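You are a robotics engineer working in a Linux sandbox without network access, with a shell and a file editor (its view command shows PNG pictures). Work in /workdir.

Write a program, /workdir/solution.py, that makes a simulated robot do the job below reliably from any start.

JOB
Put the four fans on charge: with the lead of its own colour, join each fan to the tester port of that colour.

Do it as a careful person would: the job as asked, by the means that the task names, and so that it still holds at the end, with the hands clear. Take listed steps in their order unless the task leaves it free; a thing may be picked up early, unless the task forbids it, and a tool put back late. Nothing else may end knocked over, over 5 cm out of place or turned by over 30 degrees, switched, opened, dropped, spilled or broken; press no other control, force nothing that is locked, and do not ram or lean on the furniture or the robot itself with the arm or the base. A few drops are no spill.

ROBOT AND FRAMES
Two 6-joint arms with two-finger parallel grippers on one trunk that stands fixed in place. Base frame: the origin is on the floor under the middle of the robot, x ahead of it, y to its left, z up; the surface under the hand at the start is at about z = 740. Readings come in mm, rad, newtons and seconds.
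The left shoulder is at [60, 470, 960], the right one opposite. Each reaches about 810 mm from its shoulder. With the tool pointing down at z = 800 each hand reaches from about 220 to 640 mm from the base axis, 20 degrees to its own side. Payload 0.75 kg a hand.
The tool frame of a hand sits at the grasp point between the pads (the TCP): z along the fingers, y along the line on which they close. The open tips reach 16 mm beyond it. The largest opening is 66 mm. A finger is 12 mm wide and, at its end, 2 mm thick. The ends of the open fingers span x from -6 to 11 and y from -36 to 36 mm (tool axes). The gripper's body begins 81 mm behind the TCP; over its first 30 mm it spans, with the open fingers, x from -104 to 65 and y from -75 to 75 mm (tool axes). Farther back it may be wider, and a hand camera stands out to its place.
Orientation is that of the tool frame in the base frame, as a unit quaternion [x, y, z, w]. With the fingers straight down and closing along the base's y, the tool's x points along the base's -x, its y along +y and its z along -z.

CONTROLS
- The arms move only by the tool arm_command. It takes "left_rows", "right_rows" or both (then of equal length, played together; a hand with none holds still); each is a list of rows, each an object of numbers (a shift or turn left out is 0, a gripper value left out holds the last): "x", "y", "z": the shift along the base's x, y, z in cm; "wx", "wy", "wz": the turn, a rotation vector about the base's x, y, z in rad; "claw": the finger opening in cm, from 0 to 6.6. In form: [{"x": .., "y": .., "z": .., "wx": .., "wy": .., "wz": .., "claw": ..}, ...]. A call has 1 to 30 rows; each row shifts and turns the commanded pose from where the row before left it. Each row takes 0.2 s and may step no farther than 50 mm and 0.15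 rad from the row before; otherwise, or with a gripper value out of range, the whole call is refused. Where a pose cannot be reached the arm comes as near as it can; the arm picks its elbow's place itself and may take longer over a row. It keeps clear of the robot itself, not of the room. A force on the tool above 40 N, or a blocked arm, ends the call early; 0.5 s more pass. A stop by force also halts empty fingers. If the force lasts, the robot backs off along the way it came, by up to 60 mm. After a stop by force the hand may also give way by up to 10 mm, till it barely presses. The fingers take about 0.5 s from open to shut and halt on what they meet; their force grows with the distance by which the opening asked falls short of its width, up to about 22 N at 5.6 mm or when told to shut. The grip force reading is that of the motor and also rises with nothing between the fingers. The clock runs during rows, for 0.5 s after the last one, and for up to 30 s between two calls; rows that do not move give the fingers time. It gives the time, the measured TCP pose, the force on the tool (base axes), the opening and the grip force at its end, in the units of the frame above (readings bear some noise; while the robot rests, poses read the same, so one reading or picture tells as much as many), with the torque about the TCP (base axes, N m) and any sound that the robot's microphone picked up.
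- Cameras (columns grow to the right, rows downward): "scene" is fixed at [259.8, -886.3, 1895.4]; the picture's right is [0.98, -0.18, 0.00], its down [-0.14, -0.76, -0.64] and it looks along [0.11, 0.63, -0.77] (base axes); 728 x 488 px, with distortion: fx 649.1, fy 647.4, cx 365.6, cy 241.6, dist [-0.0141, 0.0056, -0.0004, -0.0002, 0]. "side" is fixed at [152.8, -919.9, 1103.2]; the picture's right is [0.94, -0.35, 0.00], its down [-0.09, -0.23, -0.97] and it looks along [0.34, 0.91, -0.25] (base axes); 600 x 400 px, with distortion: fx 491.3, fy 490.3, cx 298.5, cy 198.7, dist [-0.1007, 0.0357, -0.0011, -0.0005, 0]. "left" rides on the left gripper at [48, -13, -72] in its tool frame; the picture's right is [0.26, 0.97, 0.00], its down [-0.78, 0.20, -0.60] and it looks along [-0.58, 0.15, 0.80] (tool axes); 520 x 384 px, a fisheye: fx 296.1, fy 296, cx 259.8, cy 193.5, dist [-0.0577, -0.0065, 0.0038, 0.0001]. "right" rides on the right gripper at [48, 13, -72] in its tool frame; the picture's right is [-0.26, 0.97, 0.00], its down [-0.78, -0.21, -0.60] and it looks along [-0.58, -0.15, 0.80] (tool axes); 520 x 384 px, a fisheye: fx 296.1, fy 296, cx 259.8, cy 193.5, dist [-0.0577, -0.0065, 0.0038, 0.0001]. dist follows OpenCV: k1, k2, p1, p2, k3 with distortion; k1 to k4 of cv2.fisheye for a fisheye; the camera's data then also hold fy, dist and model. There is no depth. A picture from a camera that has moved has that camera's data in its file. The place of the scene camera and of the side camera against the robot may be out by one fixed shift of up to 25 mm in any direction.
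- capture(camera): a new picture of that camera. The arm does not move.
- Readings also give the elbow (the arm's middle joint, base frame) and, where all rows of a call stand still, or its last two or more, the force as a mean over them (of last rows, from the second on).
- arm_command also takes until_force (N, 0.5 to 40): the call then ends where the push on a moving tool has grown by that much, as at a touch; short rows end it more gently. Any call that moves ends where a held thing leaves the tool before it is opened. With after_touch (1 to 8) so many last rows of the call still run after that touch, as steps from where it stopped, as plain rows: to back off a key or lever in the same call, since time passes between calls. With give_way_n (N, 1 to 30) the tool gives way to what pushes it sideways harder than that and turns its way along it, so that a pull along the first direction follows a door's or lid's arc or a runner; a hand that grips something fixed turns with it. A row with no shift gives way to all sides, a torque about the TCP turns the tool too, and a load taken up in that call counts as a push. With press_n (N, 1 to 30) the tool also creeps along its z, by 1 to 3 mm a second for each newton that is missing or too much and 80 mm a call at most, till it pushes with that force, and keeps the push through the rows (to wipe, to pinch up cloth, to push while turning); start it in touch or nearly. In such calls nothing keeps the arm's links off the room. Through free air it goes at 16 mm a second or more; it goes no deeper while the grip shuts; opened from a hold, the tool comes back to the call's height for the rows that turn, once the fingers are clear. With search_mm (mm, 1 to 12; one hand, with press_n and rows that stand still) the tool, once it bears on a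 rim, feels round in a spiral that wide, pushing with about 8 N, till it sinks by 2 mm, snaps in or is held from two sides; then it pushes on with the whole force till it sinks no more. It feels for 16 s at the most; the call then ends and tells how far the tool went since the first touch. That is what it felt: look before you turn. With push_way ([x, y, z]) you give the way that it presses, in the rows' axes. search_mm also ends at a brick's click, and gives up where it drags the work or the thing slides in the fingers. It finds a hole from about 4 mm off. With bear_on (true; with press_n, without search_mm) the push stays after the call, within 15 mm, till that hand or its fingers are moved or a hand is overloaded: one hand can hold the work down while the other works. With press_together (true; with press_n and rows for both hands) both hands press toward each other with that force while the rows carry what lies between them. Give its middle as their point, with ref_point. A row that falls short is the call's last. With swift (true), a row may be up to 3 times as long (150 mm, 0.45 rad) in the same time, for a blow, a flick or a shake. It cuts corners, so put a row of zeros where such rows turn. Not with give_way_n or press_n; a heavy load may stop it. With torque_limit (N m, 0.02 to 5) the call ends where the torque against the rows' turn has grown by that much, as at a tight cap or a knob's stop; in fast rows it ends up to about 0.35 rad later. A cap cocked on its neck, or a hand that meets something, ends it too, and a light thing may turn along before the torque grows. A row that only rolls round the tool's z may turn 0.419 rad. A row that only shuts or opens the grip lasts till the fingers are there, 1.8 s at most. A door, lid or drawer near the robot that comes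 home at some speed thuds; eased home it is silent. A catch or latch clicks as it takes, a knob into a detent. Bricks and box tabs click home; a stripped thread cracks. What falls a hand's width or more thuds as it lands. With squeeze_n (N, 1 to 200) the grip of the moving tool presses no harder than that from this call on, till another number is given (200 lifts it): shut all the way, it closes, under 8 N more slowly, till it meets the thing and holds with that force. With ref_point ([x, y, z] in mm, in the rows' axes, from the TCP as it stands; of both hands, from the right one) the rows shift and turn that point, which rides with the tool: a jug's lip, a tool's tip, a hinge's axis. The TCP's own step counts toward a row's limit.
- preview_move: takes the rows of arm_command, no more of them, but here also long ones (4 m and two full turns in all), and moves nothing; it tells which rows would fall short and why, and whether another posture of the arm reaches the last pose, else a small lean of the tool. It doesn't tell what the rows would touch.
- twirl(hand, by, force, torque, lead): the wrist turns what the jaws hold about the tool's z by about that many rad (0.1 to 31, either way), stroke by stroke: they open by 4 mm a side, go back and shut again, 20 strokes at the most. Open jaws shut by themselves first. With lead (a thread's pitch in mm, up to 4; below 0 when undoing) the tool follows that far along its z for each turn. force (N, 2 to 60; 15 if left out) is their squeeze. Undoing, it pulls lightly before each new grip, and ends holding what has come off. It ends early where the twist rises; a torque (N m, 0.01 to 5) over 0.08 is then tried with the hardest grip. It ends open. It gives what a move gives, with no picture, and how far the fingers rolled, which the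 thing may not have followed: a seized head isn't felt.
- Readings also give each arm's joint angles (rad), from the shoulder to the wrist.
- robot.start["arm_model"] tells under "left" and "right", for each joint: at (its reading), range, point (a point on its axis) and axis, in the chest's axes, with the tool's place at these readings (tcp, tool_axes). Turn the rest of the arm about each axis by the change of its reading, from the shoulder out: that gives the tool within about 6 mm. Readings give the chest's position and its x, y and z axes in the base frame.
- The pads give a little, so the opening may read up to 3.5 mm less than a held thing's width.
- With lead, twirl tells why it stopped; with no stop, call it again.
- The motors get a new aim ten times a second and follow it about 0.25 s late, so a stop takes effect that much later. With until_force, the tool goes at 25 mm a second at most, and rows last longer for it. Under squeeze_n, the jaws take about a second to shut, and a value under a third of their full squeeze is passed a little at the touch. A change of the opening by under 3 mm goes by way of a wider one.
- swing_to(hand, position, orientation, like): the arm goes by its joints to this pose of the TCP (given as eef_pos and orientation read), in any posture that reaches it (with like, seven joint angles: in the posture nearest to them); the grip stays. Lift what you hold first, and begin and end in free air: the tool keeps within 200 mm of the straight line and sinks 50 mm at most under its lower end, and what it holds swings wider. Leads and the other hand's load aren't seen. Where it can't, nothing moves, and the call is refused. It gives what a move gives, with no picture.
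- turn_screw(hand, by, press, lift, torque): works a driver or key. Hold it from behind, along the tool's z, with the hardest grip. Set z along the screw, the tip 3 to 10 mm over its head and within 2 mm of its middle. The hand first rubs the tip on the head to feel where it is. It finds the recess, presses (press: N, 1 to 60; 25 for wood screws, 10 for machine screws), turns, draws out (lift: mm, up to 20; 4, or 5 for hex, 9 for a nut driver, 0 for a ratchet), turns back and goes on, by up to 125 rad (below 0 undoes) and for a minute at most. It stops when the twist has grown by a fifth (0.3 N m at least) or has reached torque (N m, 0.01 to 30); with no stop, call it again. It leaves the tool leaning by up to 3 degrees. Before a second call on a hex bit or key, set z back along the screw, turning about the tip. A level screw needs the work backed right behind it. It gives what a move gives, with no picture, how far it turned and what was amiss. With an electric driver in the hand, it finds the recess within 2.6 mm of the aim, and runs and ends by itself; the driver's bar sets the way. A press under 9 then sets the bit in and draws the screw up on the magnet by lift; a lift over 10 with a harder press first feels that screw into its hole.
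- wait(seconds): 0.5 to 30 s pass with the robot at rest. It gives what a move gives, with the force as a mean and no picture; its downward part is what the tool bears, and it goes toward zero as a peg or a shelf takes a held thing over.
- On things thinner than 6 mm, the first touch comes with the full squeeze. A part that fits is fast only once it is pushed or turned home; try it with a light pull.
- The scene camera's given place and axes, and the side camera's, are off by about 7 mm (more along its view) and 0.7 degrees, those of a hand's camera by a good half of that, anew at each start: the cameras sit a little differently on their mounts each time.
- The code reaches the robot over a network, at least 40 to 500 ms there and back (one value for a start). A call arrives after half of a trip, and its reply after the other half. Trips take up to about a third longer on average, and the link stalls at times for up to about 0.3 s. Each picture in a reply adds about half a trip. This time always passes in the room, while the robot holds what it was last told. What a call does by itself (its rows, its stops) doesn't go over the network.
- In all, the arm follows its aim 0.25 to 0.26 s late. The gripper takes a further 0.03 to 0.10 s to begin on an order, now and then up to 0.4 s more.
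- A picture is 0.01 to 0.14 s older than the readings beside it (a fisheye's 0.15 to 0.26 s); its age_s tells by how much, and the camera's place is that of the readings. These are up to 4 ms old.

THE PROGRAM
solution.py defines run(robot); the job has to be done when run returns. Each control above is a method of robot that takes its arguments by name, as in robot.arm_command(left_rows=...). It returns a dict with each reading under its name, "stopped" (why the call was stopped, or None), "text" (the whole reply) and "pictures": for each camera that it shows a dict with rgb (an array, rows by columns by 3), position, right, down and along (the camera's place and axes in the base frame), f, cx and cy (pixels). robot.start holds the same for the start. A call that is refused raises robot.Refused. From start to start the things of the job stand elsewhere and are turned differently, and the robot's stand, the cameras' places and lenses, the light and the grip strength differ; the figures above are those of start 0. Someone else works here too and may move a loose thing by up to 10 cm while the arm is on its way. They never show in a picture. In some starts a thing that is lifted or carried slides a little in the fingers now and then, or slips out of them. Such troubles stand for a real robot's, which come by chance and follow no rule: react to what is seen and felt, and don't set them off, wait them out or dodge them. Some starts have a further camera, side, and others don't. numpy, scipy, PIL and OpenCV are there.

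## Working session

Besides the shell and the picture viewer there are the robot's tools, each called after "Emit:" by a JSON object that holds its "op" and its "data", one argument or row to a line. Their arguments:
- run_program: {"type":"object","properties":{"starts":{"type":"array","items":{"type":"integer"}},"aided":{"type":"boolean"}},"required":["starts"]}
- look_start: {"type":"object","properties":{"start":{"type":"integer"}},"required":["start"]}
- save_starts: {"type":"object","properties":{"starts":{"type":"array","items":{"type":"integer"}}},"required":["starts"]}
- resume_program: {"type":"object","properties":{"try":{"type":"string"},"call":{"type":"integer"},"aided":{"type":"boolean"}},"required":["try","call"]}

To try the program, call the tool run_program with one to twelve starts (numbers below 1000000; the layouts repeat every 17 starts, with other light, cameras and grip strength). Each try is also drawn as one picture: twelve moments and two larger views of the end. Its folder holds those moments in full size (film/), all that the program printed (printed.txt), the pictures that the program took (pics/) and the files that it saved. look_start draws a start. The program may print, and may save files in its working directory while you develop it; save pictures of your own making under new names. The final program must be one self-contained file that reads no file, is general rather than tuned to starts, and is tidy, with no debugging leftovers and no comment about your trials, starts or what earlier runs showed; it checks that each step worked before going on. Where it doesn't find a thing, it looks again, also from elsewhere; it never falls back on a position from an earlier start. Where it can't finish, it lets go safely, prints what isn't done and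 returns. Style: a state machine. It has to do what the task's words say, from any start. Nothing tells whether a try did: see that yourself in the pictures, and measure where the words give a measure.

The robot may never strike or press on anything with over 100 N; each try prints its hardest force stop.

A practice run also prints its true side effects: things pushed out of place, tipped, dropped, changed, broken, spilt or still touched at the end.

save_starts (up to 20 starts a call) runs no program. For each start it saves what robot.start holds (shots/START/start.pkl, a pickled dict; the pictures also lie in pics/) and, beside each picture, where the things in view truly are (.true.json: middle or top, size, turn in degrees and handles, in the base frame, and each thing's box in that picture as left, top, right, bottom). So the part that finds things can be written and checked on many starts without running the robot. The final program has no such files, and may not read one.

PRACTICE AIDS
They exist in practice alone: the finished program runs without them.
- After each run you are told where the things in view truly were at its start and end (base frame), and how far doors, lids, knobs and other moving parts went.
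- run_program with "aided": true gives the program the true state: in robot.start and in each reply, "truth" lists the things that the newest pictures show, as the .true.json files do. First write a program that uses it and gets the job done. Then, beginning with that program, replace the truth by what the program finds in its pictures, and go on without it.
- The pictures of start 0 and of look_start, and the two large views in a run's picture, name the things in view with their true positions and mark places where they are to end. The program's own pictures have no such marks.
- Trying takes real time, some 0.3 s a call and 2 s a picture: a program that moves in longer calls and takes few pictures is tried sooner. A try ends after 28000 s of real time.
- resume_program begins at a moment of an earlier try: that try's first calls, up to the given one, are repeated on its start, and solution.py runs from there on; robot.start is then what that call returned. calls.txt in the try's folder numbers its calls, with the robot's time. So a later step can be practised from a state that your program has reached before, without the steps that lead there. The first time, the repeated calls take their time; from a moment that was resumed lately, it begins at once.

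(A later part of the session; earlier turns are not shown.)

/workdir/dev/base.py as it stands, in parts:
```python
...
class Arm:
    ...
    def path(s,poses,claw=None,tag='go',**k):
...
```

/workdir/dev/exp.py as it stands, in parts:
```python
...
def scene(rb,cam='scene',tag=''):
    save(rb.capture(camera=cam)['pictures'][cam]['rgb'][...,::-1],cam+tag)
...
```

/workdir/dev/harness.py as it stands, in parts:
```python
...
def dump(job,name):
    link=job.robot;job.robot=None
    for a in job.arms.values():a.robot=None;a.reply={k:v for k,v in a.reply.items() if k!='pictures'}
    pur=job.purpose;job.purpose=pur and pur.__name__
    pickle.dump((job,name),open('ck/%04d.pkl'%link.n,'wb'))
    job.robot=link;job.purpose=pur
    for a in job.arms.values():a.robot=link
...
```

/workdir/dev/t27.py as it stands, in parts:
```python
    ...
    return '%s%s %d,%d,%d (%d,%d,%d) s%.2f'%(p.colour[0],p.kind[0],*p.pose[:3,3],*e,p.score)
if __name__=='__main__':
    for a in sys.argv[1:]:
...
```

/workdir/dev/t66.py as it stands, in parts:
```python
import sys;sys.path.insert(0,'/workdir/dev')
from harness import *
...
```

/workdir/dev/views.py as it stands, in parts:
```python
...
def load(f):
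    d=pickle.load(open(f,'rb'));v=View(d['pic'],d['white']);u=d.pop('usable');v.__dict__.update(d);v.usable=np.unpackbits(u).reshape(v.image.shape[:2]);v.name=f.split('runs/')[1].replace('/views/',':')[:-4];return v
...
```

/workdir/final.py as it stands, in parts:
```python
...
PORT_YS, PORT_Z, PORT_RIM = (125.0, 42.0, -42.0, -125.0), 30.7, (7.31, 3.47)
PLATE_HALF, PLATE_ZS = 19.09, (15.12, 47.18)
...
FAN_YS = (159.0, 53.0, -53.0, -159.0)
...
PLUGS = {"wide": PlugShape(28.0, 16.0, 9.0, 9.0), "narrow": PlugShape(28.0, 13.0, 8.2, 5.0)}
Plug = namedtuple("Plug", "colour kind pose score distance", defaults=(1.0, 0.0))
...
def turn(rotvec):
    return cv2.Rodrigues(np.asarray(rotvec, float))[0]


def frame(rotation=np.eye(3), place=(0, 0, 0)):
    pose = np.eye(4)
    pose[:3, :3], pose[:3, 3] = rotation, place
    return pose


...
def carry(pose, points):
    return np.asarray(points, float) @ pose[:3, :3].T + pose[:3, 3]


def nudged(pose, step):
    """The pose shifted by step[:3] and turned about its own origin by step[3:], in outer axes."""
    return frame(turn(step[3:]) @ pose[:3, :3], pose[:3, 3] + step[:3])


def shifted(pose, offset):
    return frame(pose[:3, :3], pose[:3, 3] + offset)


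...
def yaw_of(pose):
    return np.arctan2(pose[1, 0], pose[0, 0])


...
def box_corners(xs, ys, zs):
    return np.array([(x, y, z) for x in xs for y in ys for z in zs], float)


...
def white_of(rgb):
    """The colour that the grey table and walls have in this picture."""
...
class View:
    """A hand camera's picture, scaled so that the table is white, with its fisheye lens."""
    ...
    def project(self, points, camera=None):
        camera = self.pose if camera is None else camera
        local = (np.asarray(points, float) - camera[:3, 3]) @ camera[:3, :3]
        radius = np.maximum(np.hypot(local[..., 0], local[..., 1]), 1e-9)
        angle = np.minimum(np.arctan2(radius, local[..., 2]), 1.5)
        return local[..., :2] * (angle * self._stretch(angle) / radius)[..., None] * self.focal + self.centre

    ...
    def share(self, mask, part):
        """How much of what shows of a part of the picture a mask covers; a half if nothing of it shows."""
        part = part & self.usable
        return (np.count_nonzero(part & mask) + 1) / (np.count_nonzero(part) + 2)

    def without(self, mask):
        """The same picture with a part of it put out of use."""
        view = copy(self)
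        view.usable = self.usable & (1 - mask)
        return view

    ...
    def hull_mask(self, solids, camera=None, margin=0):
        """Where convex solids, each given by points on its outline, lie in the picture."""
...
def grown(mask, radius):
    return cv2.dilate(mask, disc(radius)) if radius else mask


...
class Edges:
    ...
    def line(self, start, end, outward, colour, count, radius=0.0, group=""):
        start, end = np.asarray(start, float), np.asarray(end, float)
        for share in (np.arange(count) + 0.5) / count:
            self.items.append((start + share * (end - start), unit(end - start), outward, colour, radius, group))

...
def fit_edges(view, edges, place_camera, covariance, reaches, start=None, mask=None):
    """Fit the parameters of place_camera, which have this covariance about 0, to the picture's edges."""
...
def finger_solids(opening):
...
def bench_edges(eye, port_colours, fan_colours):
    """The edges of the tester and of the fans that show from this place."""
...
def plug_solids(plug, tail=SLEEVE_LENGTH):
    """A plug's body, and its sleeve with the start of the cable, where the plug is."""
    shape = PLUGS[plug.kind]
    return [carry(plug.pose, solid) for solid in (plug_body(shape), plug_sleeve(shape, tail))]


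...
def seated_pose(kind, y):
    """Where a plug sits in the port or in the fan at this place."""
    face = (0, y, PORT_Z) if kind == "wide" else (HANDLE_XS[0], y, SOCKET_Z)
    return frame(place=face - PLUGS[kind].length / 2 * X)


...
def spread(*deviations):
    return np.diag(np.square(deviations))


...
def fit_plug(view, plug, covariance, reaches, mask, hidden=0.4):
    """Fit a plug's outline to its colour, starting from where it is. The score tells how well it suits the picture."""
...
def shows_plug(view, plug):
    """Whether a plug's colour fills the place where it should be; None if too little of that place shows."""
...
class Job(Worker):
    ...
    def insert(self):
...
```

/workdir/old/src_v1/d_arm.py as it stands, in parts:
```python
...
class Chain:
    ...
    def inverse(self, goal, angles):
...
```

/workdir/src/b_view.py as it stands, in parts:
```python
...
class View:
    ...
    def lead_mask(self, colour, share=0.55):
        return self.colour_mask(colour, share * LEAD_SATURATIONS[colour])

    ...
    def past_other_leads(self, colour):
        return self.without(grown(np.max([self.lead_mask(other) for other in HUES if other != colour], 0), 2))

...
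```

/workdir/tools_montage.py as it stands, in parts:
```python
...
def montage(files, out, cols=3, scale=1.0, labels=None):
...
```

```bash
cd /workdir && cat dev/views.py; cat dev/lib.py; ls runs/05[0-7]*/views/*inspect* | wc -l; cat src/g_skills.py; sed -n 1,130p src/f_find.py
```

```text
from harness import *
def load(f):
    d=pickle.load(open(f,'rb'));v=View(d['pic'],d['white']);u=d.pop('usable');v.__dict__.update(d);v.usable=np.unpackbits(u).reshape(v.image.shape[:2]);v.name=f.split('runs/')[1].replace('/views/',':')[:-4];return v
def view(run,n): return load(glob.glob('/workdir/runs/%s*/views/%04d_*'%(run,n))[0])
def held_views(pat):
    for f in sorted(glob.glob('/workdir/runs/%s/views/*.pkl'%pat)):
        if 'insert' in f or 'deliver' in f:
            v=load(f)
            if v.held0:yield v
import glob,sys
sys.path.insert(0,'/workdir')
for _f in sorted(glob.glob('/workdir/src/*.py')):
    exec(compile(open(_f).read(),_f,'exec'))
np.set_printoptions(precision=2,suppress=True,linewidth=200)
import pickle
from tools_montage import montage
def bgr(view,sc=1): return cv2.resize(np.clip(view.image[...,::-1]*190,0,255).astype(np.uint8),None,fx=sc,fy=sc,interpolation=cv2.INTER_CUBIC)
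def dots(im,px,sc,col,r=1):
    for u in px: cv2.circle(im,tuple(np.round((u+.5)*sc-.5).astype(int).tolist()),r,col,-1)
def overlay(view,edges,cam,fit,sc=2,im=None):
    im=bgr(view,sc) if im is None else im;px=edges.outline(view,cam)[0]
    dots(im,px[fit.matched],sc,(0,255,0));dots(im,px[fit.seen&~fit.matched],sc,(0,0,255));return im
class Rec:
    def __init__(s,robot): s.r=robot;s.start=robot.start;s.Refused=robot.Refused;s.log=[('start',{},robot.start)]
    def __getattr__(s,n):
        def f(**k):
            r=getattr(s.r,n)(**k);s.log.append((n,k,r));return r
        return f
    def dump(s): pickle.dump(s.log,open('log.pkl','wb'))
def draw_plug(im,view,p,sc,cam=None):
    cam=view.pose if cam is None else cam
    loc=inverse(p.pose)@cam;sh=PLUGS[p.kind]
    dots(im,plug_edges(sh,p.colour,loc[:3,3]).outline(view,loc)[0],sc,(0,0,255))
    u=(view.project([[20,0,0],[40,0,0]],loc)*sc).astype(int);cv2.line(im,tuple(u[0].tolist()),tuple(u[1].tolist()),(0,255,255),1)
    cv2.putText(im,'%s%.2f'%(p.kind[0],p.score),tuple(u[1].tolist()),0,.45,(255,255,255))
73
# ---------------------------------------------------------------- getting about and taking bearings

PARK_HEIGHT, CRUISE_HEIGHT = 290.0, 170.0
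PARK_ASIDE, REST_ASIDE = 420.0, 540.0

# Fingertips, heading and lean of the left hand; the right hand's are mirrored.
CALIBRATION_VIEWS = [((-110, 90, 110), 0.0, LEAN), ((-90, 200, 120), -0.44, 0.17), ((-100, 60, 150), 0.44, 0.35)]


class Surveyor:
    """Moves the arms about and finds out where the bench stands."""

    def __init__(self, robot):
        self.robot = robot
        self.arms = {side: Arm(robot, side) for side in ("left", "right")}
        self.bench_place, self.room = None, None
        self.port_colours, self.fan_colours = None, [None] * len(FAN_YS)

    def parking_pose(self, arm, aside=PARK_ASIDE):
        return arm.calibration.bench @ hand_pose((300, arm.sign * aside, TABLE_Z + PARK_HEIGHT))

    def clear_start(self, arm):
        """Rise above the fans, wherever they stand, and go to the arm's own side."""
        raised = shifted(arm.pose, max(0, PARK_HEIGHT - arm.tip[2]) * Z)
        arm.move(raised, self.parking_pose(arm))

    def park(self, arm, aside=PARK_ASIDE):
        goal = self.parking_pose(arm, aside)
        return gap_between(arm.pose, goal) < 70 or any(self.go(arm, goal, CRUISE_HEIGHT, 66) for _ in range(3))

    def travel(self, arm, goal, height=CRUISE_HEIGHT, opening=None):
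        """Go to a pose by a free way, with the other arm parked. Tells whether the arm got there."""
        parked = all(self.park(other) for other in self.arms.values() if other is not arm)
        return parked and self.go(arm, goal, height, opening)

    def go(self, arm, goal, height, opening):
        arm.slop = np.eye(4)
        path = self.room.route(arm, goal, max(arm.opening, opening or 0), height)
        return path is not None and arm.follow(path, opening, stride=30 if arm.held else 40, rest=1)

    def calibrate(self, arm):
        """Find the camera on the hand and the bench in the camera, then refine both from further poses."""
        if not (any(self.measure_mount(arm) for _ in range(3)) and self.find_bench(arm)):
            return False
        for (x, y, z), yaw, lean in CALIBRATION_VIEWS:
            if self.travel(arm, hand_pose((x, arm.sign * y, z), arm.sign * yaw, lean), z):
                self.track(arm, arm.look(), (10, 6, 3, 2, 2))
        return True

    def measure_mount(self, arm):
        shots = []
        for opening in (30, 66):
            arm.grip(opening)
            shots.append((arm.capture(), arm.opening))
        mount = find_mount(shots, arm.read_mount)
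        if mount is not None:
            arm.mount = mount
        return mount is not None

    def find_bench(self, arm):
        """Sweep the camera along the table until all the ports have shown, and take a first bearing."""
        arm.calibration.reset(TABLE_Z * Z)
        arm.slop = np.eye(4)
        middle = 50 if self.bench_place is None else self.bench_place[1]
        places = {}
        for aside in (20, -70, 120, -160, 220, 20):
            arm.move(hand_pose((295, middle + arm.sign * aside, 160), 0, np.radians(34)), rest=1)
            view = arm.look()
            plates = find_plates(view)
            places.update({colour: view.on_plane(pixel, 2, PORT_Z) for colour, pixel in plates.items()})
            if len(places) == len(PORT_YS):
                self.port_colours = sorted(places, key=lambda colour: -places[colour][1])
                self.bench_place = np.mean(list(places.values()), 0) * (1, 1, 0) + TABLE_Z * Z
                self.room = Room(STAND_EDGE - self.bench_place[0])
            if self.port_colours and len(plates) >= 2 and self.take_bearing(arm, view, plates):
                return True
        return False

    def take_bearing(self, arm, view, plates):
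        points = np.array([(0, PORT_YS[self.port_colours.index(colour)], PORT_Z) for colour in plates])
        pixels = np.array(list(plates.values()))
        calibration = arm.calibration
        calibration.reset(self.bench_place)
        pose, jacobian = calibration.predict(arm.angles, view.read_tool, arm.mount)
        root = np.linalg.cholesky(jacobian @ calibration.covariance @ jacobian.T)
        result = least_squares(lambda u: np.r_[(view.project(points, nudged(pose, root @ u)) - pixels).ravel(), u],
                               np.zeros(6))
        view.pose = nudged(pose, root @ result.x)
        if result.cost < 40:
            self.read_fans(view)
            if self.track(arm, view, (12, 8, 4, 2, 2), root @ result.x):
                return True
        calibration.reset(TABLE_Z * Z)
        return False

    def read_fans(self, view):
        self.fan_colours = [colour or read_fan_colour(view, y) for colour, y in zip(self.fan_colours, FAN_YS)]

    def track(self, arm, view, reaches=(5, 3, 2, 2), start=None):
        """Find the camera's true pose from the edges of the bench, and learn from it."""
        calibration = arm.calibration
        pose, jacobian = calibration.predict(arm.angles, view.read_tool, arm.mount)
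        covariance = jacobian @ calibration.covariance @ jacobian.T + calibration.SLOP
        edges = bench_edges(pose[:3, 3], self.port_colours, self.fan_colours)
        fit = fit_edges(self.past_plugs(arm, view), edges, lambda step: nudged(pose, step), covariance, reaches, start)
        if fit.matched.sum() < max(30, 0.55 * fit.seen.sum()):
            return False
        calibration.update(jacobian, fit.information, fit.pull)
        view.pose = nudged(pose, fit.step)
        arm.slop = inverse(calibration.true_pose(arm.angles, view.read_tool)) @ view.pose @ inverse(arm.mount)
        self.read_fans(view)
        return True

    def past_plugs(self, arm, view):
        """The part of a picture that no plug in a socket or in the fingers hides."""
        plugs = list(self.room.seated.values())
        if arm.held:
            plugs.append(arm.held._replace(pose=view.pose @ inverse(arm.mount) @ arm.held.pose))
        return view.without(view.hull_mask([solid for plug in plugs for solid in plug_solids(plug, 25)], margin=3))

    def seat_of(self, colour, kind):
        """The pose of a plug in its socket."""
        ys, colours = (PORT_YS, self.port_colours) if kind == "wide" else (FAN_YS, self.fan_colours)
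        return seated_pose(kind, ys[colours.index(colour)])

    def fan_shift(self, arm, view, colour):
        """How far a fan's socket is from its usual place: the fan stands loose in its holder."""
        edges = bench_edges(view.pose[:3, 3], self.port_colours, [c if c == colour else None for c in self.fan_colours])
        edges.items = [item for item in edges.items if item[-1].split()[0] in ("handle", "socket", "head")]
        seat = self.seat_of(colour, "narrow")
        view = self.past_plugs(arm, view)
        fit = fit_edges(view, edges.done(), lambda step: seat @ inverse(nudged(seat, step)) @ view.pose,
                        spread(1.5, 1.5, 0.5, 0.02, 0.03, 0.03), (6, 4, 2, 2))
        mouth = PLUGS["narrow"].length / 2 * X
        return carry(nudged(seat, fit.step), mouth) - carry(seat, mouth)
# ---------------------------------------------------------------- finding things

TILTS = [(0, np.pi / 2), (0.4, 0), (0.7, 0), (-0.25, 0), (0.2, 0.7), (0.2, -0.7)]  # Pitch and roll.


def spread(*deviations):
    return np.diag(np.square(deviations))


def find_mount(shots, mount):
    """The camera's true pose on the hand, from pictures of the fingers at known openings."""
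    grid = np.stack(np.meshgrid(*[np.arange(-13, 13.1)] * 3), -1).reshape(-1, 3)
    score = 0
    for view, opening in shots:
        edges = finger_edges(opening)
        normals = edges.outline(view, mount)[1]
        pixels = view.project(edges.point - grid[:, None], mount)
        light = np.log(cv2.GaussianBlur(view.image.mean(2), (0, 0), 1) + 0.05)
        score = score + (sample(light, pixels + 3 * normals) - sample(light, pixels - 3 * normals)).sum(1)
    mount, covariance = shifted(mount, grid[score.argmax()]), spread(3, 3, 3, 0.005, 0.005, 0.005)
    shares = []
    for view, opening in shots:
        fit = fit_edges(view, finger_edges(opening), lambda step: nudged(mount, step), covariance, (5, 3, 2, 2))
        mount = nudged(mount, fit.step)
        covariance = np.linalg.inv(np.linalg.inv(covariance) + 0.5 * fit.information)
        shares.append(fit.matched.mean())
    return mount if np.mean(shares) > 0.6 else None


def find_plates(view):
    """The middle pixel of each port's plate that shows whole: a coloured rectangle on black."""
    plates = {}
    for colour in HUES:
        for contour in cv2.findContours(view.colour_mask(colour), cv2.RETR_EXTERNAL, cv2.CHAIN_APPROX_NONE)[0]:
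            if len(contour) < 40 or not sample(view.usable, contour[:, 0], smooth=False).all():
                continue
            middle = view.on_plane(contour[:, 0].mean(0), 2, PORT_Z)
            outline = view.on_plane(contour[:, 0], 0, middle[0])
            width, height = np.ptp(outline[:, 1:], axis=0)
            fill = cv2.contourArea(outline[:, 1:].astype(np.float32)) / max(width * height, 1)
            around = sample(view.hsv, view.project(middle + 1.3 * (outline - middle)))[:, 2]
            if 26 < width < 54 and 20 < height < 48 and fill > 0.7 and np.percentile(around, 70) < 0.5:
                plates[colour] = view.project(0.5 * (outline.min(0) + outline.max(0)))
    return plates


def read_fan_colour(view, y):
    """The colour of the fan at this place, or None if it does not show clearly."""
    face = view.hull_mask([box_corners(HANDLE_XS[:1], (y - 10, y + 10), (115, HEAD_Z + 10))])
    counts = {colour: int((view.colour_mask(colour, 0.17) & face & view.usable).sum()) for colour in HUES}
    first, second = sorted(counts, key=counts.get, reverse=True)[:2]
    return first if counts[first] > 0.3 * face.sum() + 40 + 3 * counts[second] else None


def level_grid(middle, half):
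    steps = np.arange(-half, half + 0.01)
    return np.stack(np.meshgrid(middle[0] + steps, middle[1] + steps, middle[2]), -1)[:, :, 0]


def plug_seeds(view, mask, height):
    """Places at a height where the colour lies too broad to be cable."""
    eye, above = view.pose[:3, 3], view.pose[2, 3] - height
    if above < 20 or not mask.any():
        return []
    points = level_grid(np.r_[eye[:2] + 0.5 * above * view.pose[:2, 2], height], 1.8 * above)
    flat = sample(mask, view.project(points), smooth=False)
    flat &= (np.linalg.norm(points - eye, axis=-1) < 2.4 * above) & (points[..., 0] > TABLE_EDGE)
    depth = cv2.GaussianBlur(cv2.distanceTransform(flat, cv2.DIST_L2, 5), (0, 0), 1.2)
    seeds = []
    while depth.max() > 3.4 and len(seeds) < 8:
        row, column = np.unravel_index(depth.argmax(), depth.shape)
        seeds.append(points[row, column])
        cv2.circle(depth, (int(column), int(row)), 12, 0, -1)
    return seeds


def rough_plug_poses(view, evidence, seed, tilt):
    """The places and headings near a seed at which the outline of a plug with this tilt suits the colour best."""
    shape = PLUGS["narrow"]._replace(width=14.5)
    patch = sample(evidence, view.project(level_grid(seed, 46)))
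    slant = (seed - view.pose[:3, 3])[:2] / (view.pose[2, 3] - seed[2])
    results = []
    for yaw in np.radians(np.arange(0, 360, 10)):
        parts = []
        for solid in (plug_body(shape), plug_sleeve(shape)):
            points = solid @ resting(shape, seed, yaw, *tilt)[:3, :3].T
            corners = np.round((points[:, :2] + points[:, 2:] * slant + 36) * 16).astype(np.int32)
            parts.append(cv2.fillConvexPoly(np.zeros((73, 73), np.uint8), cv2.convexHull(corners), 1, shift=4))
        body, sleeve = parts
        template = np.where(body, 1, np.where(sleeve, 2, np.where(grown(body, 4) > grown(sleeve, 2), -0.7, 0)))
        scores = cv2.matchTemplate(patch, template.astype(np.float32), cv2.TM_CCORR)
        row, column = np.unravel_index(scores.argmax(), scores.shape)
        results.append((scores.max(), seed + (column - 10, row - 10, 0), yaw))
    first = max(results, key=lambda result: result[0])
    second = max((r for r in results if abs(wrap(r[2] - first[2])) > 0.6), key=lambda result: result[0])
    return [first[1:], second[1:]]


def fit_plug(view, plug, covariance, reaches, mask, hidden=0.4):
    """Fit a plug's outline to its colour, starting from where it is. The score tells how well it suits the picture."""
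    shape, step = PLUGS[plug.kind], np.zeros(6)

    def place_camera(step):
        return inverse(nudged(plug.pose, step)) @ view.pose

    for stage in (reaches, (2, 2)):
        camera = place_camera(step)
        past_sleeve = view.without(view.hull_mask([plug_sleeve(shape)], camera, margin=2))
        edges = plug_edges(shape, plug.colour, camera[:3, 3])
        fit = fit_edges(past_sleeve, edges, place_camera, covariance, stage, step, mask)
        step = fit.step
    camera = place_camera(step)
    body, sleeve = (view.hull_mask([solid], camera) for solid in (plug_body(shape), plug_sleeve(shape)))
    outline = fit.matched.sum() / max(fit.seen.sum(), (1 - hidden) * len(fit.seen))
    score = outline * min(1, view.share(mask, body) / 0.85) ** 2
    score *= min(1, 0.25 + view.share(mask, sleeve & (1 - grown(body, 1))))
    return plug._replace(pose=nudged(plug.pose, step), score=score, distance=np.linalg.norm(camera[:3, 3]))


def fit_lying_plug(view, colour, kinds, seed, level, mask):
    """The plug that suits the colour round a seed best. If no flat one does, it may be tilted or on its side."""
    distance = np.linalg.norm(seed - view.pose[:3, 3])
    scale = view.focal[0] / distance
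    evidence = (2.0 * mask - view.usable).astype(np.float32)

    def best_fit(tilts, covariance):
        fits = []
        guesses = [(*guess, tilt) for tilt in tilts for guess in rough_plug_poses(view, evidence, seed, tilt)]
        for (place, yaw, tilt), kind in product(guesses, kinds):
            pose = resting(PLUGS[kind], np.r_[place[:2], level], yaw, *tilt)
```

```bash
cd /workdir && cat > dev/askew_all.py <<'E'
import sys;sys.path.insert(0,'/workdir/dev')
from views import *
import json
from multiprocessing import Pool
PC=['green','purple','blue','yellow']
def meas(v,c):
    plug=Plug(c,'wide',seated_pose('wide',PORT_YS[PC.index(c)] ))
    if not shows_plug(v,plug):return None
    w=v.past_other_leads(c)
    seen=fit_plug(w,plug,spread(1.5,2,.3,.02,.03,.12),(4,3),w.lead_mask(c))
    rel=inverse(plug.pose)@seen.pose
    tail=carry(rel,-PLUGS['wide'].length/2*X)
    return seen.score,tail[1],np.degrees(yaw_of(rel)),rel[0,3],rel[1,3],seen.distance
def one(f):
    v=load(f);return [(v.name,c,meas(v,c)) for c in PC]
if __name__=='__main__':
    print(PORT_YS)
    fs=sorted(glob.glob('/workdir/runs/05[0-7]*/views/*inspect*'))
    with Pool(6) as p:R=[x for r in p.map(one,fs) for x in r if x[2]]
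    A=np.array([r[2] for r in R]);ok=A[:,0]>.4
    print(len(A),ok.sum(),'median',np.median(A[ok],0),'mad',1.48*np.median(np.abs(A[ok]-np.median(A[ok],0)),0))
    for r in sorted(R,key=lambda r:-abs(r[2][1]))[:30]:print(r[0],r[1],np.array(r[2]))
E
OMP_NUM_THREADS=1 python3 dev/askew_all.py; cat runs/059_start211/pics/679_left.json; grep -n -A32 "^class View" src/b_view.py; grep -n -A14 "def look" src/d_arm.py;  grep -n -A12 "def capture" src/d_arm.py
```

```text
(125.0, 42.0, -42.0, -125.0)
283 212 median [  0.59   0.09   0.2    0.21   0.2  303.98] mad [ 0.09  0.58  1.65  0.58  0.38 37.08]
053_start143:0730_inspect purple [  0.65   9.51 -14.53  -1.43   6.   327.49]
055_start143:0730_inspect purple [  0.64   9.47 -14.92  -1.34   5.87 327.48]
053_start143:0727_inspect purple [  0.69   7.61 -13.06  -0.8    4.44 280.6 ]
055_start143:0727_inspect purple [  0.66   7.44 -13.52  -0.27   4.16 281.12]
051_start79:0949_inspect purple [  0.71   5.75 -10.27  -1.34   3.25 309.6 ]
052_start79:0944_inspect purple [  0.65   5.73 -10.59  -1.44   3.16 309.13]
051_start79:0944_inspect purple [  0.63   5.24  -9.11  -0.51   3.02 282.68]
052_start79:0939_inspect purple [  0.67   5.09  -8.29   0.22   3.07 284.1 ]
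056_start173:0649_inspect purple [  0.38   4.4   -7.71  -0.83   2.53 301.91]
056_start173:0654_inspect purple [  0.39   3.89  -5.93  -0.88   2.45 312.5 ]
056_start173:0646_inspect purple [  0.4    3.79  -6.08  -0.71   2.31 278.27]
056_start173:0643_inspect purple [  0.56   3.38  -4.76   0.02   2.22 282.91]
053_start143:0755_inspect blue [  0.17   3.29  -5.83   0.13   1.87 291.51]
055_start143:1893_inspect blue [  0.12   3.17  -4.1    0.09   2.17 291.23]
055_start143:0730_inspect blue [  0.13   3.01  -7.43   0.1    1.2  291.21]
055_start143:0996_inspect blue [  0.25   2.87  -1.71  -0.13   2.45 289.51]
057_start173:0579_inspect purple [  0.38   2.84  -4.09  -1.1    1.85 313.48]
057_start173:0574_inspect purple [  0.57   2.72  -3.36   0.19   1.9  284.08]
056_start176:0456_inspect blue [  0.4    2.48  -2.    -0.02   1.99 281.96]
056_start159:0434_inspect blue [  0.37   2.39  -1.79   0.66   1.95 282.62]
053_start139:0676_inspect blue [  0.38   2.32  -2.59   0.25   1.69 277.41]
054_start142:0366_inspect blue [  0.21   2.23  -0.76   0.01   2.05 274.88]
053_start142:0809_inspect blue [  0.38   2.18   0.15   0.07   2.22 271.19]
055_start143:0772_inspect blue [  0.28   2.07   4.66  -0.72   3.21 290.08]
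056_start156:0537_inspect blue [  0.25   1.94  -0.3   -0.16   1.86 273.47]
053_start138:0504_inspect purple [  0.57   1.93  -2.64  -0.57   1.29 308.23]
053_start138:0504_inspect blue [  0.42   1.91  -1.7   -0.1    1.5  281.68]
053_start140:0490_inspect blue [  0.42   1.88  -1.95  -0.08   1.41 278.15]
056_start177:0486_inspect blue [  0.38   1.8    2.44   2.34   2.4  293.1 ]
053_start143:0730_inspect blue [  0.2    1.79   4.22  -0.48   2.82 291.58]
{"position": [293.4, 32.2, 1028.2], "right": [-0.227, 0.9738, -0.0187], "down": [0.7293, 0.1827, 0.6593], "along": [0.6455, 0.136, -0.7516], "f": 296.1, "cx": 259.8, "cy": 193.5, "fy": 296.0, "dist": [-0.0577, -0.0065, 0.0038, 0.0001], "model": "fisheye", "age_s": 0.216}14:class View:
15-    """A hand camera's picture, scaled so that the table is white, with its fisheye lens."""
16-
17-    def __init__(self, picture, white):
18-        self.image = (picture["rgb"] / white).astype(np.float32)
19-        u, _, v = np.linalg.svd(np.array([picture[k] for k in ("right", "down", "along")]).T)
20-        self.read_pose = frame(u @ v, picture["position"])
21-        self.pose = self.read_pose
22-        self.focal = np.array([picture["f"], picture.get("fy", picture["f"])])
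23-        self.centre = np.array([picture["cx"], picture["cy"]])
24-        self.dist = np.asarray(picture["dist"], float)
25-        self.hsv = cv2.cvtColor(cv2.GaussianBlur(self.image, (0, 0), 0.6), cv2.COLOR_RGB2HSV)
26-        rows, columns = np.indices(self.image.shape[:2])
27-        self.usable = (np.hypot(columns - self.centre[0], rows - self.centre[1]) < 280).astype(np.uint8)
28-        self.usable[:3], self.usable[-3:], self.usable[:, :3], self.usable[:, -3:] = 0, 0, 0, 0
29-
30-    def _stretch(self, angle):
31-        k, a = self.dist, angle * angle
32-        return 1 + a * (k[0] + a * (k[1] + a * (k[2] + a * k[3])))
33-
34-    def project(self, points, camera=None):
35-        camera = self.pose if camera is None else camera
36-        local = (np.asarray(points, float) - camera[:3, 3]) @ camera[:3, :3]
37-        radius = np.maximum(np.hypot(local[..., 0], local[..., 1]), 1e-9)
38-        angle = np.minimum(np.arctan2(radius, local[..., 2]), 1.5)
39-        return local[..., :2] * (angle * self._stretch(angle) / radius)[..., None] * self.focal + self.centre
40-
41-    def rays(self, pixels):
42-        flat = (np.asarray(pixels, float) - self.centre) / self.focal
43-        radius = np.maximum(np.linalg.norm(flat, axis=-1, keepdims=True), 1e-9)
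44-        angle = radius
45-        for _ in range(10):
46-            angle = radius / self._stretch(angle)
322:    def look(self):
323-        view = self.capture()
324-        return view.without(view.hull_mask(finger_solids(self.opening), self.mount, margin=3))
325-
326-
316:    def capture(self):
317-        view = View(self.robot.capture(camera=self.side)["pictures"][self.side], self.white)
318-        view.read_tool = view.read_pose @ inverse(self.read_mount)
319-        view.pose = self.calibration.true_pose(self.angles, view.read_tool) @ self.slop @ self.mount
320-        return view
321-
322-    def look(self):
323-        view = self.capture()
324-        return view.without(view.hull_mask(finger_solids(self.opening), self.mount, margin=3))
325-
326-
```

```bash
cd /workdir && sed -n 46,182p src/b_view.py | grep -n -A12 -E "def (lead_mask|past_other_leads|hull_mask|share|without|colour_mask)\b"; grep -n -A9 -E "^def (plug_body|plug_sleeve|plug_solids|seated_pose|box_corners)" src/*.py | cut -d- -f3- ; grep -n -E "PLATE|^PLUGS|^Shape|PORT_Z =" src/*.py; grep -n "white" src/d_arm.py
```

```text
8:    def colour_mask(self, colour, saturation=0.3):
9-        hue, sat, value = np.moveaxis(self.hsv, -1, 0)
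10-        return ((np.abs(hue - HUES[colour]) < 18) & (sat > saturation) & (sat * value > 0.05)).astype(np.uint8)
11-
12:    def lead_mask(self, colour, share=0.55):
13-        return self.colour_mask(colour, share * LEAD_SATURATIONS[colour])
14-
15:    def share(self, mask, part):
16-        """How much of what shows of a part of the picture a mask covers; a half if nothing of it shows."""
17-        part = part & self.usable
18-        return (np.count_nonzero(part & mask) + 1) / (np.count_nonzero(part) + 2)
19-
20:    def without(self, mask):
21-        """The same picture with a part of it put out of use."""
22-        view = copy(self)
23-        view.usable = self.usable & (1 - mask)
24-        return view
25-
26:    def past_other_leads(self, colour):
27-        return self.without(grown(np.max([self.lead_mask(other) for other in HUES if other != colour], 0), 2))
28-
29:    def hull_mask(self, solids, camera=None, margin=0):
30-        """Where convex solids, each given by points on its outline, lie in the picture."""
31-        camera = self.pose if camera is None else camera
32-        mask = np.zeros(self.image.shape[:2], np.uint8)
33-        for points in solids:
34-            if ((points - camera[:3, 3]) @ camera[:3, 2]).max() > 0:
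35-                hull = cv2.convexHull(np.round(self.project(points, camera) * 16).astype(np.int32))
36-                cv2.fillConvexPoly(mask, hull, 1, shift=4)
37-        return grown(mask, margin)
38-
39-
40-def disc(radius):
41-    return cv2.getStructuringElement(cv2.MORPH_ELLIPSE, (2 * radius + 1, 2 * radius + 1))
src/a_base.py:125:def box_corners(xs, ys, zs):
    return np.array([(x, y, z) for x in xs for y in ys for z in zs], float)



src/c_models.py:99:def plug_body(shape):
    half = np.array(shape[:3]) / 2 - 0.3
    return box_corners(*zip(-half, half))


src/c_models.py:104:def plug_sleeve(shape, length=SLEEVE_LENGTH):
    back = -shape.length / 2
    return np.vstack([ring(back * X, 3.2, 8), ring((back - length) * X, 2.2, 8)])


src/c_models.py:109:def plug_solids(plug, tail=SLEEVE_LENGTH):
    """A plug's body, and its sleeve with the start of the cable, where the plug is."""
    shape = PLUGS[plug.kind]
    return [carry(plug.pose, solid) for solid in (plug_body(shape), plug_sleeve(shape, tail))]


def nose_of(plug):
    shape = PLUGS[plug.kind]
    return carry(plug.pose, (shape.length / 2 + shape.shell) * X)


src/c_models.py:174:def seated_pose(kind, y):
    """Where a plug sits in the port or in the fan at this place."""
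    face = (0, y, PORT_Z) if kind == "wide" else (HANDLE_XS[0], y, SOCKET_Z)
    return frame(place=face - PLUGS[kind].length / 2 * X)


def beyond(values, span):
    return np.maximum(span[0] - values, values - span[1])


src/a_base.py:30:PLATE_HALF, PLATE_ZS = 19.09, (15.12, 47.18)
src/a_base.py:46:PLUGS = {"wide": PlugShape(28.0, 16.0, 9.0, 9.0), "narrow": PlugShape(28.0, 13.0, 8.2, 5.0)}
src/c_models.py:49:            middle = np.array([0, y, np.mean(PLATE_ZS)])
src/c_models.py:50:            edges.rectangle(middle, PLATE_HALF, np.ptp(PLATE_ZS) / 2, CHROMA[colour], (8, 6), 4, group="plate")
148:        self.white = white_of(picture["rgb"])
149:        self.read_mount = inverse(self.read_pose) @ View(picture, self.white).read_pose
317:        view = View(self.robot.capture(camera=self.side)["pictures"][self.side], self.white)
```

```bash
cd /workdir && cat > dev/askew2.py <<'E'
import sys;sys.path.insert(0,'/workdir/dev')
from views import *
import json,re
from PIL import Image
from multiprocessing import Pool
PC=['green','purple','blue','yellow'];FC=['purple','green','yellow','blue']
FACE={6:361.7,7:411.7}
def seat(c):return Plug(c,'wide',seated_pose('wide',PORT_YS[PC.index(c)]))
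def origin(start):
    for s in range(start%17,400,17):
        fs=glob.glob('/workdir/shots/%d/pics/*scene.true.json'%s)+glob.glob('/workdir/shots/%d/*scene.true.json'%s)
        if fs:break
    t=json.load(open(fs[0]));t=t if isinstance(t,list) else t.get('things',t)
    fans=[x for x in t if 'fan' in x['name']];m=np.array([x['middle'] for x in fans])
    return np.array([m[0,0]-93.3,(m[:,1].max()+m[:,1].min())/2,740])
def from_png(f,start):
    pic=json.load(open(f[:-4]+'.json'));pic['rgb']=np.array(Image.open(f).convert('RGB'))
    side=f.split('_')[-1][:-4]
    white=white_of(np.array(Image.open(os.path.dirname(f)+'/000_%s.png'%side).convert('RGB')))
    v=View(pic,white);pose=shifted(v.read_pose,-origin(start))
    v=v.without(v.hull_mask(finger_solids(66),MOUNT[side],margin=8))
    best=None;rng=np.random.default_rng(0);cov=spread(8,8,8,.05,.05,.05)
    edges=bench_edges(pose[:3,3],PC,FC)
    for i in range(60):
        s0=np.r_[0,0,0,rng.normal(size=3)*.045]
        fit=fit_edges(v,edges,lambda s:nudged(pose,s),cov,(14,10,6,3,2,2),s0)
        if best is None or fit.matched.sum()>best.matched.sum():best=fit
        if best.matched.sum()>.75*best.seen.sum() and i>4:break
    pose=nudged(pose,best.step);v.pose=pose
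    plugs=[seat(c) for c in PC]+[Plug(c,'narrow',seated_pose('narrow',y)) for c,y in zip(FC,FAN_YS)]
    w=v.without(v.hull_mask([s for p in plugs for s in plug_solids(p,25)],margin=3))
    fit=fit_edges(w,bench_edges(pose[:3,3],PC,FC),lambda s:nudged(pose,s),cov,(5,3,2,2))
    v.pose=nudged(pose,fit.step);v.q=fit.matched.sum()/fit.seen.sum();v.name=f.split('runs/')[1].replace('/pics/',':')[:-4]
    return v
import os
MOUNT={}
for f in sorted(glob.glob('/workdir/runs/056_start15[46]/views/*prepare*'))[::3]:
    d=pickle.load(open(f,'rb'));MOUNT[d['side']]=d['mount']
def job(a):
    v=from_png(*a);pickle.dump(v,open('/workdir/v/insp/%s.pkl'%v.name.replace(':','_'),'wb'));return v.name,v.q
if __name__=='__main__':
    os.makedirs('/workdir/v/insp',exist_ok=True);J=[]
    for d in sorted(glob.glob('/workdir/runs/05[89]_*')):
        J+=[(f,int(d.split('start')[1])) for f in sorted(glob.glob(d+'/pics/*.png'))[-2:]]
    with Pool(6) as p:print([(n[4:],round(q,2)) for n,q in p.map(job,J)])
E
ls shots | head -20; ls shots/7 shots/7/pics 2>/dev/null; head -c 500 $(ls shots/7/pics/*scene.true.json shots/7/*scene.true.json 2>/dev/null | head -1)
```

```text
0
1
10
11
12
13
14
15
16
2
3
4
5
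6
7
8
9
shots/7:
pics
start.pkl

shots/7/pics:
000_left.json
000_left.png
000_left.true.json
000_right.json
000_right.png
000_right.true.json
000_scene.json
000_scene.png
000_scene.true.json
000_side.json
000_side.png
000_side.true.json
{"time_s": 0.0, "things": [{"name": "purple lead", "centre": [338.0, 607.0, 742.0], "corners": [[263.0, 641.0, 742.0], [405.0, 533.0, 744.0], [432.0, 572.0, 744.0], [290.0, 666.0, 742.0]], "top_z": 744.0, "box": [218, 378, 288, 489]}, {"name": "purple wide plug", "centre": [450.0, 560.0, 744.0], "size": [16.0, 9.0, 47.0], "yaw": -124.0, "tilt": 90, "foot_top_z": [740.0, 749.0], "box": [208, 367, 223, 391]}, {"name": "purple narrow plug", "centre": [422.0, 521.0, 744.0], "size": [13.0, 8.0, 44.0]
```

```bash
cd /workdir && sed -i "s/x\['middle'\]/x['centre']/" dev/askew2.py && time OMP_NUM_THREADS=1 python3 dev/askew2.py
```

```text
[('start145:729_left', np.float64(0.81)), ('start145:735_right', np.float64(0.96)), ('start146:570_left', np.float64(0.85)), ('start146:575_right', np.float64(0.88)), ('start148:549_left', np.float64(0.88)), ('start148:554_right', np.float64(0.86)), ('start149:451_left', np.float64(0.88)), ('start149:456_right', np.float64(0.84)), ('start150:448_left', np.float64(0.81)), ('start150:453_right', np.float64(0.88)), ('start151:465_left', np.float64(0.89)), ('start151:470_right', np.float64(0.87)), ('start152:417_left', np.float64(0.83)), ('start152:422_right', np.float64(0.82)), ('start153:502_left', np.float64(0.75)), ('start153:508_right', np.float64(0.86)), ('start155:441_left', np.float64(0.83)), ('start155:446_right', np.float64(0.92)), ('start157:460_left', np.float64(0.76)), ('start157:465_right', np.float64(0.86)), ('start158:451_left', np.float64(0.88)), ('start158:456_right', np.float64(0.93)), ('start161:428_left',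 np.float64(0.82)), ('start161:433_right', np.float64(0.89)), ('start188:487_left', np.float64(0.86)), ('start188:492_right', np.float64(0.83)), ('start190:663_left', np.float64(0.84)), ('start190:668_right', np.float64(0.9)), ('start193:654_left', np.float64(0.83)), ('start193:659_right', np.float64(0.86)), ('start194:623_left', np.float64(0.77)), ('start194:626_left', np.float64(0.8)), ('start198:504_left', np.float64(0.85)), ('start198:509_right', np.float64(0.96)), ('start205:491_left', np.float64(0.87)), ('start205:496_right', np.float64(0.93)), ('start207:595_left', np.float64(0.85)), ('start207:600_right', np.float64(0.91)), ('start210:679_left', np.float64(0.83)), ('start210:684_right', np.float64(0.9)), ('start211:676_left', np.float64(0.83)), ('start211:679_left', np.float64(0.78)), ('start215:516_left', np.float64(0.87)), ('start215:521_right', np.float64(0.88))]
real	0m7.673s
user	0m14.138s
sys	0m0.489s
```

```bash
cd /workdir && cat > dev/askew3.py <<'E'
import sys;sys.path.insert(0,'/workdir/dev')
from views import *
from multiprocessing import Pool
PC=['green','purple','blue','yellow']
def seat(c):return Plug(c,'wide',seated_pose('wide',PORT_YS[PC.index(c)]))
def old(v,plug):
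    w=v.past_other_leads(plug.colour)
    seen=fit_plug(w,plug,spread(1.5,2,.3,.02,.03,.12),(4,3),w.lead_mask(plug.colour))
    return seen.score,carry(inverse(plug.pose)@seen.pose,-14*X)[1]
def swung(plug,yaw):
    mouth=frame(place=PLUGS[plug.kind].length/2*X)
    return plug._replace(pose=plug.pose@mouth@frame(turn(yaw*Z))@inverse(mouth))
def new(v,plug):
    plate=box_corners((0,),plug.pose[1,3]+(-PLATE_HALF*1,PLATE_HALF) if 0 else plug.pose[1,3]+np.array((-PLATE_HALF,PLATE_HALF)),PLATE_ZS)
    w=v.past_other_leads(plug.colour);w=w.without(w.hull_mask([plate],margin=2))
    mask=w.lead_mask(plug.colour);yaws=np.radians(np.arange(-18,18.1,1));S=[]
    for yaw in yaws:
        hull=w.hull_mask(plug_solids(swung(plug,yaw)))
        S.append(w.share(mask,hull)-w.share(mask,grown(hull,3)&(1-hull)))
    S=np.array(S);i=S.argmax()
    return S[i],np.degrees(yaws[i]),S[i]-S[18]
def get(f):
    if 'insp/' in f:return pickle.load(open(f,'rb'))
    return load(f)
def one(f):
    v=get(f);return [(v.name,c,old(v,seat(c))+new(v,seat(c))+(v.pose[1,3]-seat(c).pose[1,3],),f) for c in PC if shows_plug(v,seat(c))]
if __name__=='__main__':
    fs=sorted(glob.glob('/workdir/runs/05[0-7]*/views/*inspect*')+glob.glob('/workdir/v/insp/*.pkl'))
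    with Pool(6) as p:R=[x for r in p.map(one,fs) for x in r]
    pickle.dump(R,open('/workdir/v/R.pkl','wb'))
    for c in PC:
        A=np.array([r[2] for r in R if r[1]==c]);print(c,len(A),'old ok',(A[:,0]>.4).sum(),'median',np.median(A,0),'mad',1.48*np.median(np.abs(A-np.median(A,0)),0))
    for r in sorted(R,key=lambda r:-abs(r[2][3]))[:36]:print(r[0],r[1],np.array(r[2]))
    print([ (r[0],np.array(r[2])) for r in R if '211' in r[0] and r[1]=='blue'])
E
time OMP_NUM_THREADS=1 python3 dev/askew3.py
```

```text
green 116 old ok 106 median [  0.56  -0.11   0.8    0.     0.01 -59.47] mad [ 0.09  0.65  0.08  1.48  0.02 54.6 ]
purple 109 old ok 72 median [ 0.49  0.21  0.87 -1.    0.02  0.62] mad [ 0.15  0.46  0.02  1.48  0.03 89.27]
blue 117 old ok 64 median [ 0.42  0.15  0.86  0.    0.   84.62] mad [ 0.12  0.51  0.03  1.48  0.   89.27]
yellow 117 old ok 111 median [  0.59   0.18   0.85   0.     0.   167.62] mad [ 0.08  0.49  0.03  1.48  0.01 89.27]
053_start143:0730_inspect purple [   0.65    9.51    0.69  -18.      0.49 -166.32]
055_start143:0730_inspect purple [   0.64    9.47    0.75  -18.      0.54 -166.84]
053_start143:0727_inspect purple [  0.69   7.61   0.79 -16.     0.66  52.31]
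055_start143:0727_inspect purple [  0.66   7.44   0.81 -15.     0.67  52.3 ]
051_start79:0949_inspect purple [   0.71    5.75    0.84  -12.      0.53 -134.95]
052_start79:0939_inspect purple [  0.67   5.09   0.83 -12.     0.56  57.22]
051_start79:0944_inspect purple [  0.63   5.24   0.83 -11.     0.54  55.61]
052_start79:0944_inspect purple [   0.65    5.73    0.85  -11.      0.54 -134.75]
056_start173:0649_inspect purple [  0.38   4.4    0.87  -9.     0.43 117.07]
056_start173:0654_inspect purple [   0.39    3.89    0.83   -9.      0.45 -137.77]
056_start173:0643_inspect purple [ 0.56  3.38  0.88 -8.    0.51 57.02]
056_start173:0646_inspect purple [ 0.4   3.79  0.88 -8.    0.55  0.62]
056_start173:0649_inspect yellow [  0.78   0.21   0.95   7.     0.15 284.07]
057_start173:0574_inspect purple [ 0.57  2.72  0.87 -7.    0.47 55.83]
057_start173:0579_inspect purple [   0.38    2.84    0.86   -7.      0.42 -138.  ]
059_start211:676_left blue [  0.68  -3.61   0.88   7.     0.33 141.06]
055_start143:0730_inspect green [   0.2     0.54    0.62   -6.      0.04 -249.84]
058_start151:470_right green [   0.59    0.14    0.73   -6.      0.03 -221.75]
059_start211:679_left blue [  0.29  -2.05   0.87   6.     0.34 -77.44]
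053_start138:0504_inspect purple [   0.57    1.93    0.85   -5.      0.21 -134.6 ]
053_start143:0752_inspect yellow [  0.38  -0.87   0.84   5.     0.04 278.68]
053_start143:0755_inspect green [   0.53   -0.01    0.71   -5.      0.   -250.74]
054_start142:0366_inspect green [   0.59   -0.93    0.71   -5.      0.02 -223.16]
059_start207:600_right green [   0.59    1.04    0.78   -5.      0.09 -218.83]
053_start138:0499_inspect purple [ 0.28  1.19  0.91 -4.    0.19 58.5 ]
053_start143:0730_inspect green [   0.33    0.54    0.6    -4.      0.03 -249.32]
054_start142:0361_inspect yellow [  0.47   1.01   0.7   -4.     0.03 220.32]
055_start143:0769_inspect yellow [  0.46  -0.9    0.84   4.     0.03 279.14]
055_start143:0772_inspect green [   0.35   -0.09    0.72   -4.      0.02 -248.53]
055_start143:1890_inspect green [  0.6    1.73   0.74  -4.     0.17 -84.48]
055_start143:1893_inspect green [   0.84    0.99    0.72   -4.      0.08 -251.92]
056_start177:0483_inspect yellow [  0.82   1.23   0.87  -4.     0.15 223.77]
058_start149:456_right green [   0.78   -0.79    0.73    4.      0.01 -223.78]
058_start151:465_left yellow [  0.69  -0.22   0.68   4.     0.07 227.93]
053_start138:0499_inspect blue [  0.65  -1.     0.86   3.     0.02 142.5 ]
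053_start142:0804_inspect yellow [  0.62   0.75   0.74  -3.     0.04 222.02]
[('059_start211:676_left', array([  0.68,  -3.61,   0.88,   7.  ,   0.33, 141.06])), ('059_start211:679_left', array([  0.29,  -2.05,   0.87,   6.  ,   0.34, -77.44]))]
real	0m6.586s
user	0m12.194s
sys	0m0.406s
```

```bash
cd /workdir && tail -14 runs/056_start173/out.txt | cut -c1-200; echo; tail -8 runs/057_start173/out.txt | cut -c1-200; echo;  grep -n -A3 "== straighten" runs/05*/out.txt | cut -c1-170 | head -40; python3 - <<'E'
import sys;sys.path.insert(0,'/workdir/dev')
from askew3 import *
ims=[];L=[]
for f,c in (('runs/056_start173/views/0643_inspect.pkl','purple'),('runs/056_start173/views/0654_inspect.pkl','purple'),('runs/057_start173/views/0574_inspect.pkl','purple'),('runs/053_start138/views/0499_inspect.pkl','purple'),('v/insp/059_start211_676_left.pkl','blue'),('v/insp/059_start211_679_left.pkl','blue'),('v/insp/059_start194_623_left.pkl','blue'),('v/insp/059_start194_623_left.pkl','purple')):
    v=get('/workdir/'+f);p=seat(c);u=v.project(p.pose[:3,3]).astype(int);sc=3
    im=bgr(v,sc);h=v.project(np.array([carry(p.pose,(14,0,0)),carry(p.pose,(-45,0,0))]))
    cv2.line(im,*[tuple(np.round((x+.5)*sc).astype(int).tolist()) for x in h],(0,0,255),1)
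    im=cv2.copyMakeBorder(im,300,300,300,300,0);x,y=u*sc+300
    ims.append(im[y-200:y+100,x-150:x+150]);L.append(v.name[4:]+' '+c)
montage(ims,'/workdir/v/m.png',4,1,labels=L)
E
```

```text
   !call 767 stopped None heard snap 
    push [ 6.3 -0.4  1.3] F [-13.8   3.2   3. ] w 12.1
  push_home True held ('green', 'narrow')
== choose call 774 t=1011 ('green', 'narrow') sb 0.0 
== inspect call 774 t=1011 ('green', 'narrow') sb 0.0 
  track 777 True 155 179 [ 0.36 -0.21  0.07]
  shows 777 ('green', 'wide') True
  shows 777 ('purple', 'wide') True
  track 782 True 164 177 [-0.18  0.09 -0.08]
  shows 782 ('yellow', 'wide') True
  shows 782 ('blue', 'wide') True
== choose call 782 t=1019 ('green', 'narrow') sb 0.0 
== finish call 782 t=1019 ('green', 'narrow') sb 0.0 
END seated 8 calls 786 t 1025.1 {('green', 'wide'): 0.5, ('purple', 'wide'): 0.5, ('yellow', 'wide'): 0.5, ('green', 'narrow'): 0, ('purple', 'narrow'): 1}

  shows 574 ('purple', 'wide') True
  shows 574 ('green', 'wide') True
  track 579 True 156 180 [-0.14  0.02 -0.25]
  shows 579 ('yellow', 'wide') True
  shows 579 ('blue', 'wide') True
== choose call 579 t=779 ('green', 'narrow') sb 0.5 
== finish call 579 t=779 ('green', 'narrow') sb 0.5 
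END seated 8 calls 583 t 785.4 {('green', 'wide'): 0.5, ('purple', 'wide'): 0.5, ('yellow', 'wide'): 0.5, ('green', 'narrow'): 0.5, ('purple', 'narrow'): 0.5}

runs/052_start79/out.txt:53:== straighten call 944 t=1810 ('green', 'narrow') sb 0.0 
runs/052_start79/out.txt-54-  track 950 True 104 114 [ 0.04 -0.01 -0.03]
runs/052_start79/out.txt-55-  grasp True w 15.2 hand roll 0
runs/052_start79/out.txt-56-   !call 957 stopped None heard pop 
--
runs/053_start143/out.txt:366:== straighten call 730 t=1247 ('green', 'narrow') sb 0.5 
runs/053_start143/out.txt-367-  track 734 True 92 110 [ 0.35 -0.22 -0.03]
runs/053_start143/out.txt-368-   !call 738 stopped None heard pop 
runs/053_start143/out.txt-369-  grasp False w 0.1 hand roll 0
--
runs/055_start143/out.txt:8:== straighten call 730 t=1247 ('green', 'narrow') sb 0.5 
runs/055_start143/out.txt-9-  track 734 True 93 115 [ 0.05 -0.19 -0.05]
runs/055_start143/out.txt-10-  grasp True w 15.4 hand roll 0
runs/055_start143/out.txt-11-   !call 741 stopped None heard pop, pop 
--
runs/056_start173/out.txt:406:== straighten call 654 t=859 ('green', 'wide') sb 0.5 
runs/056_start173/out.txt-407-  track 660 True 120 122 [0.39 0.26 0.16]
runs/056_start173/out.txt-408-  grasp True w 15.2 hand roll 0
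runs/056_start173/out.txt-409-   !call 667 stopped None heard pop 
```

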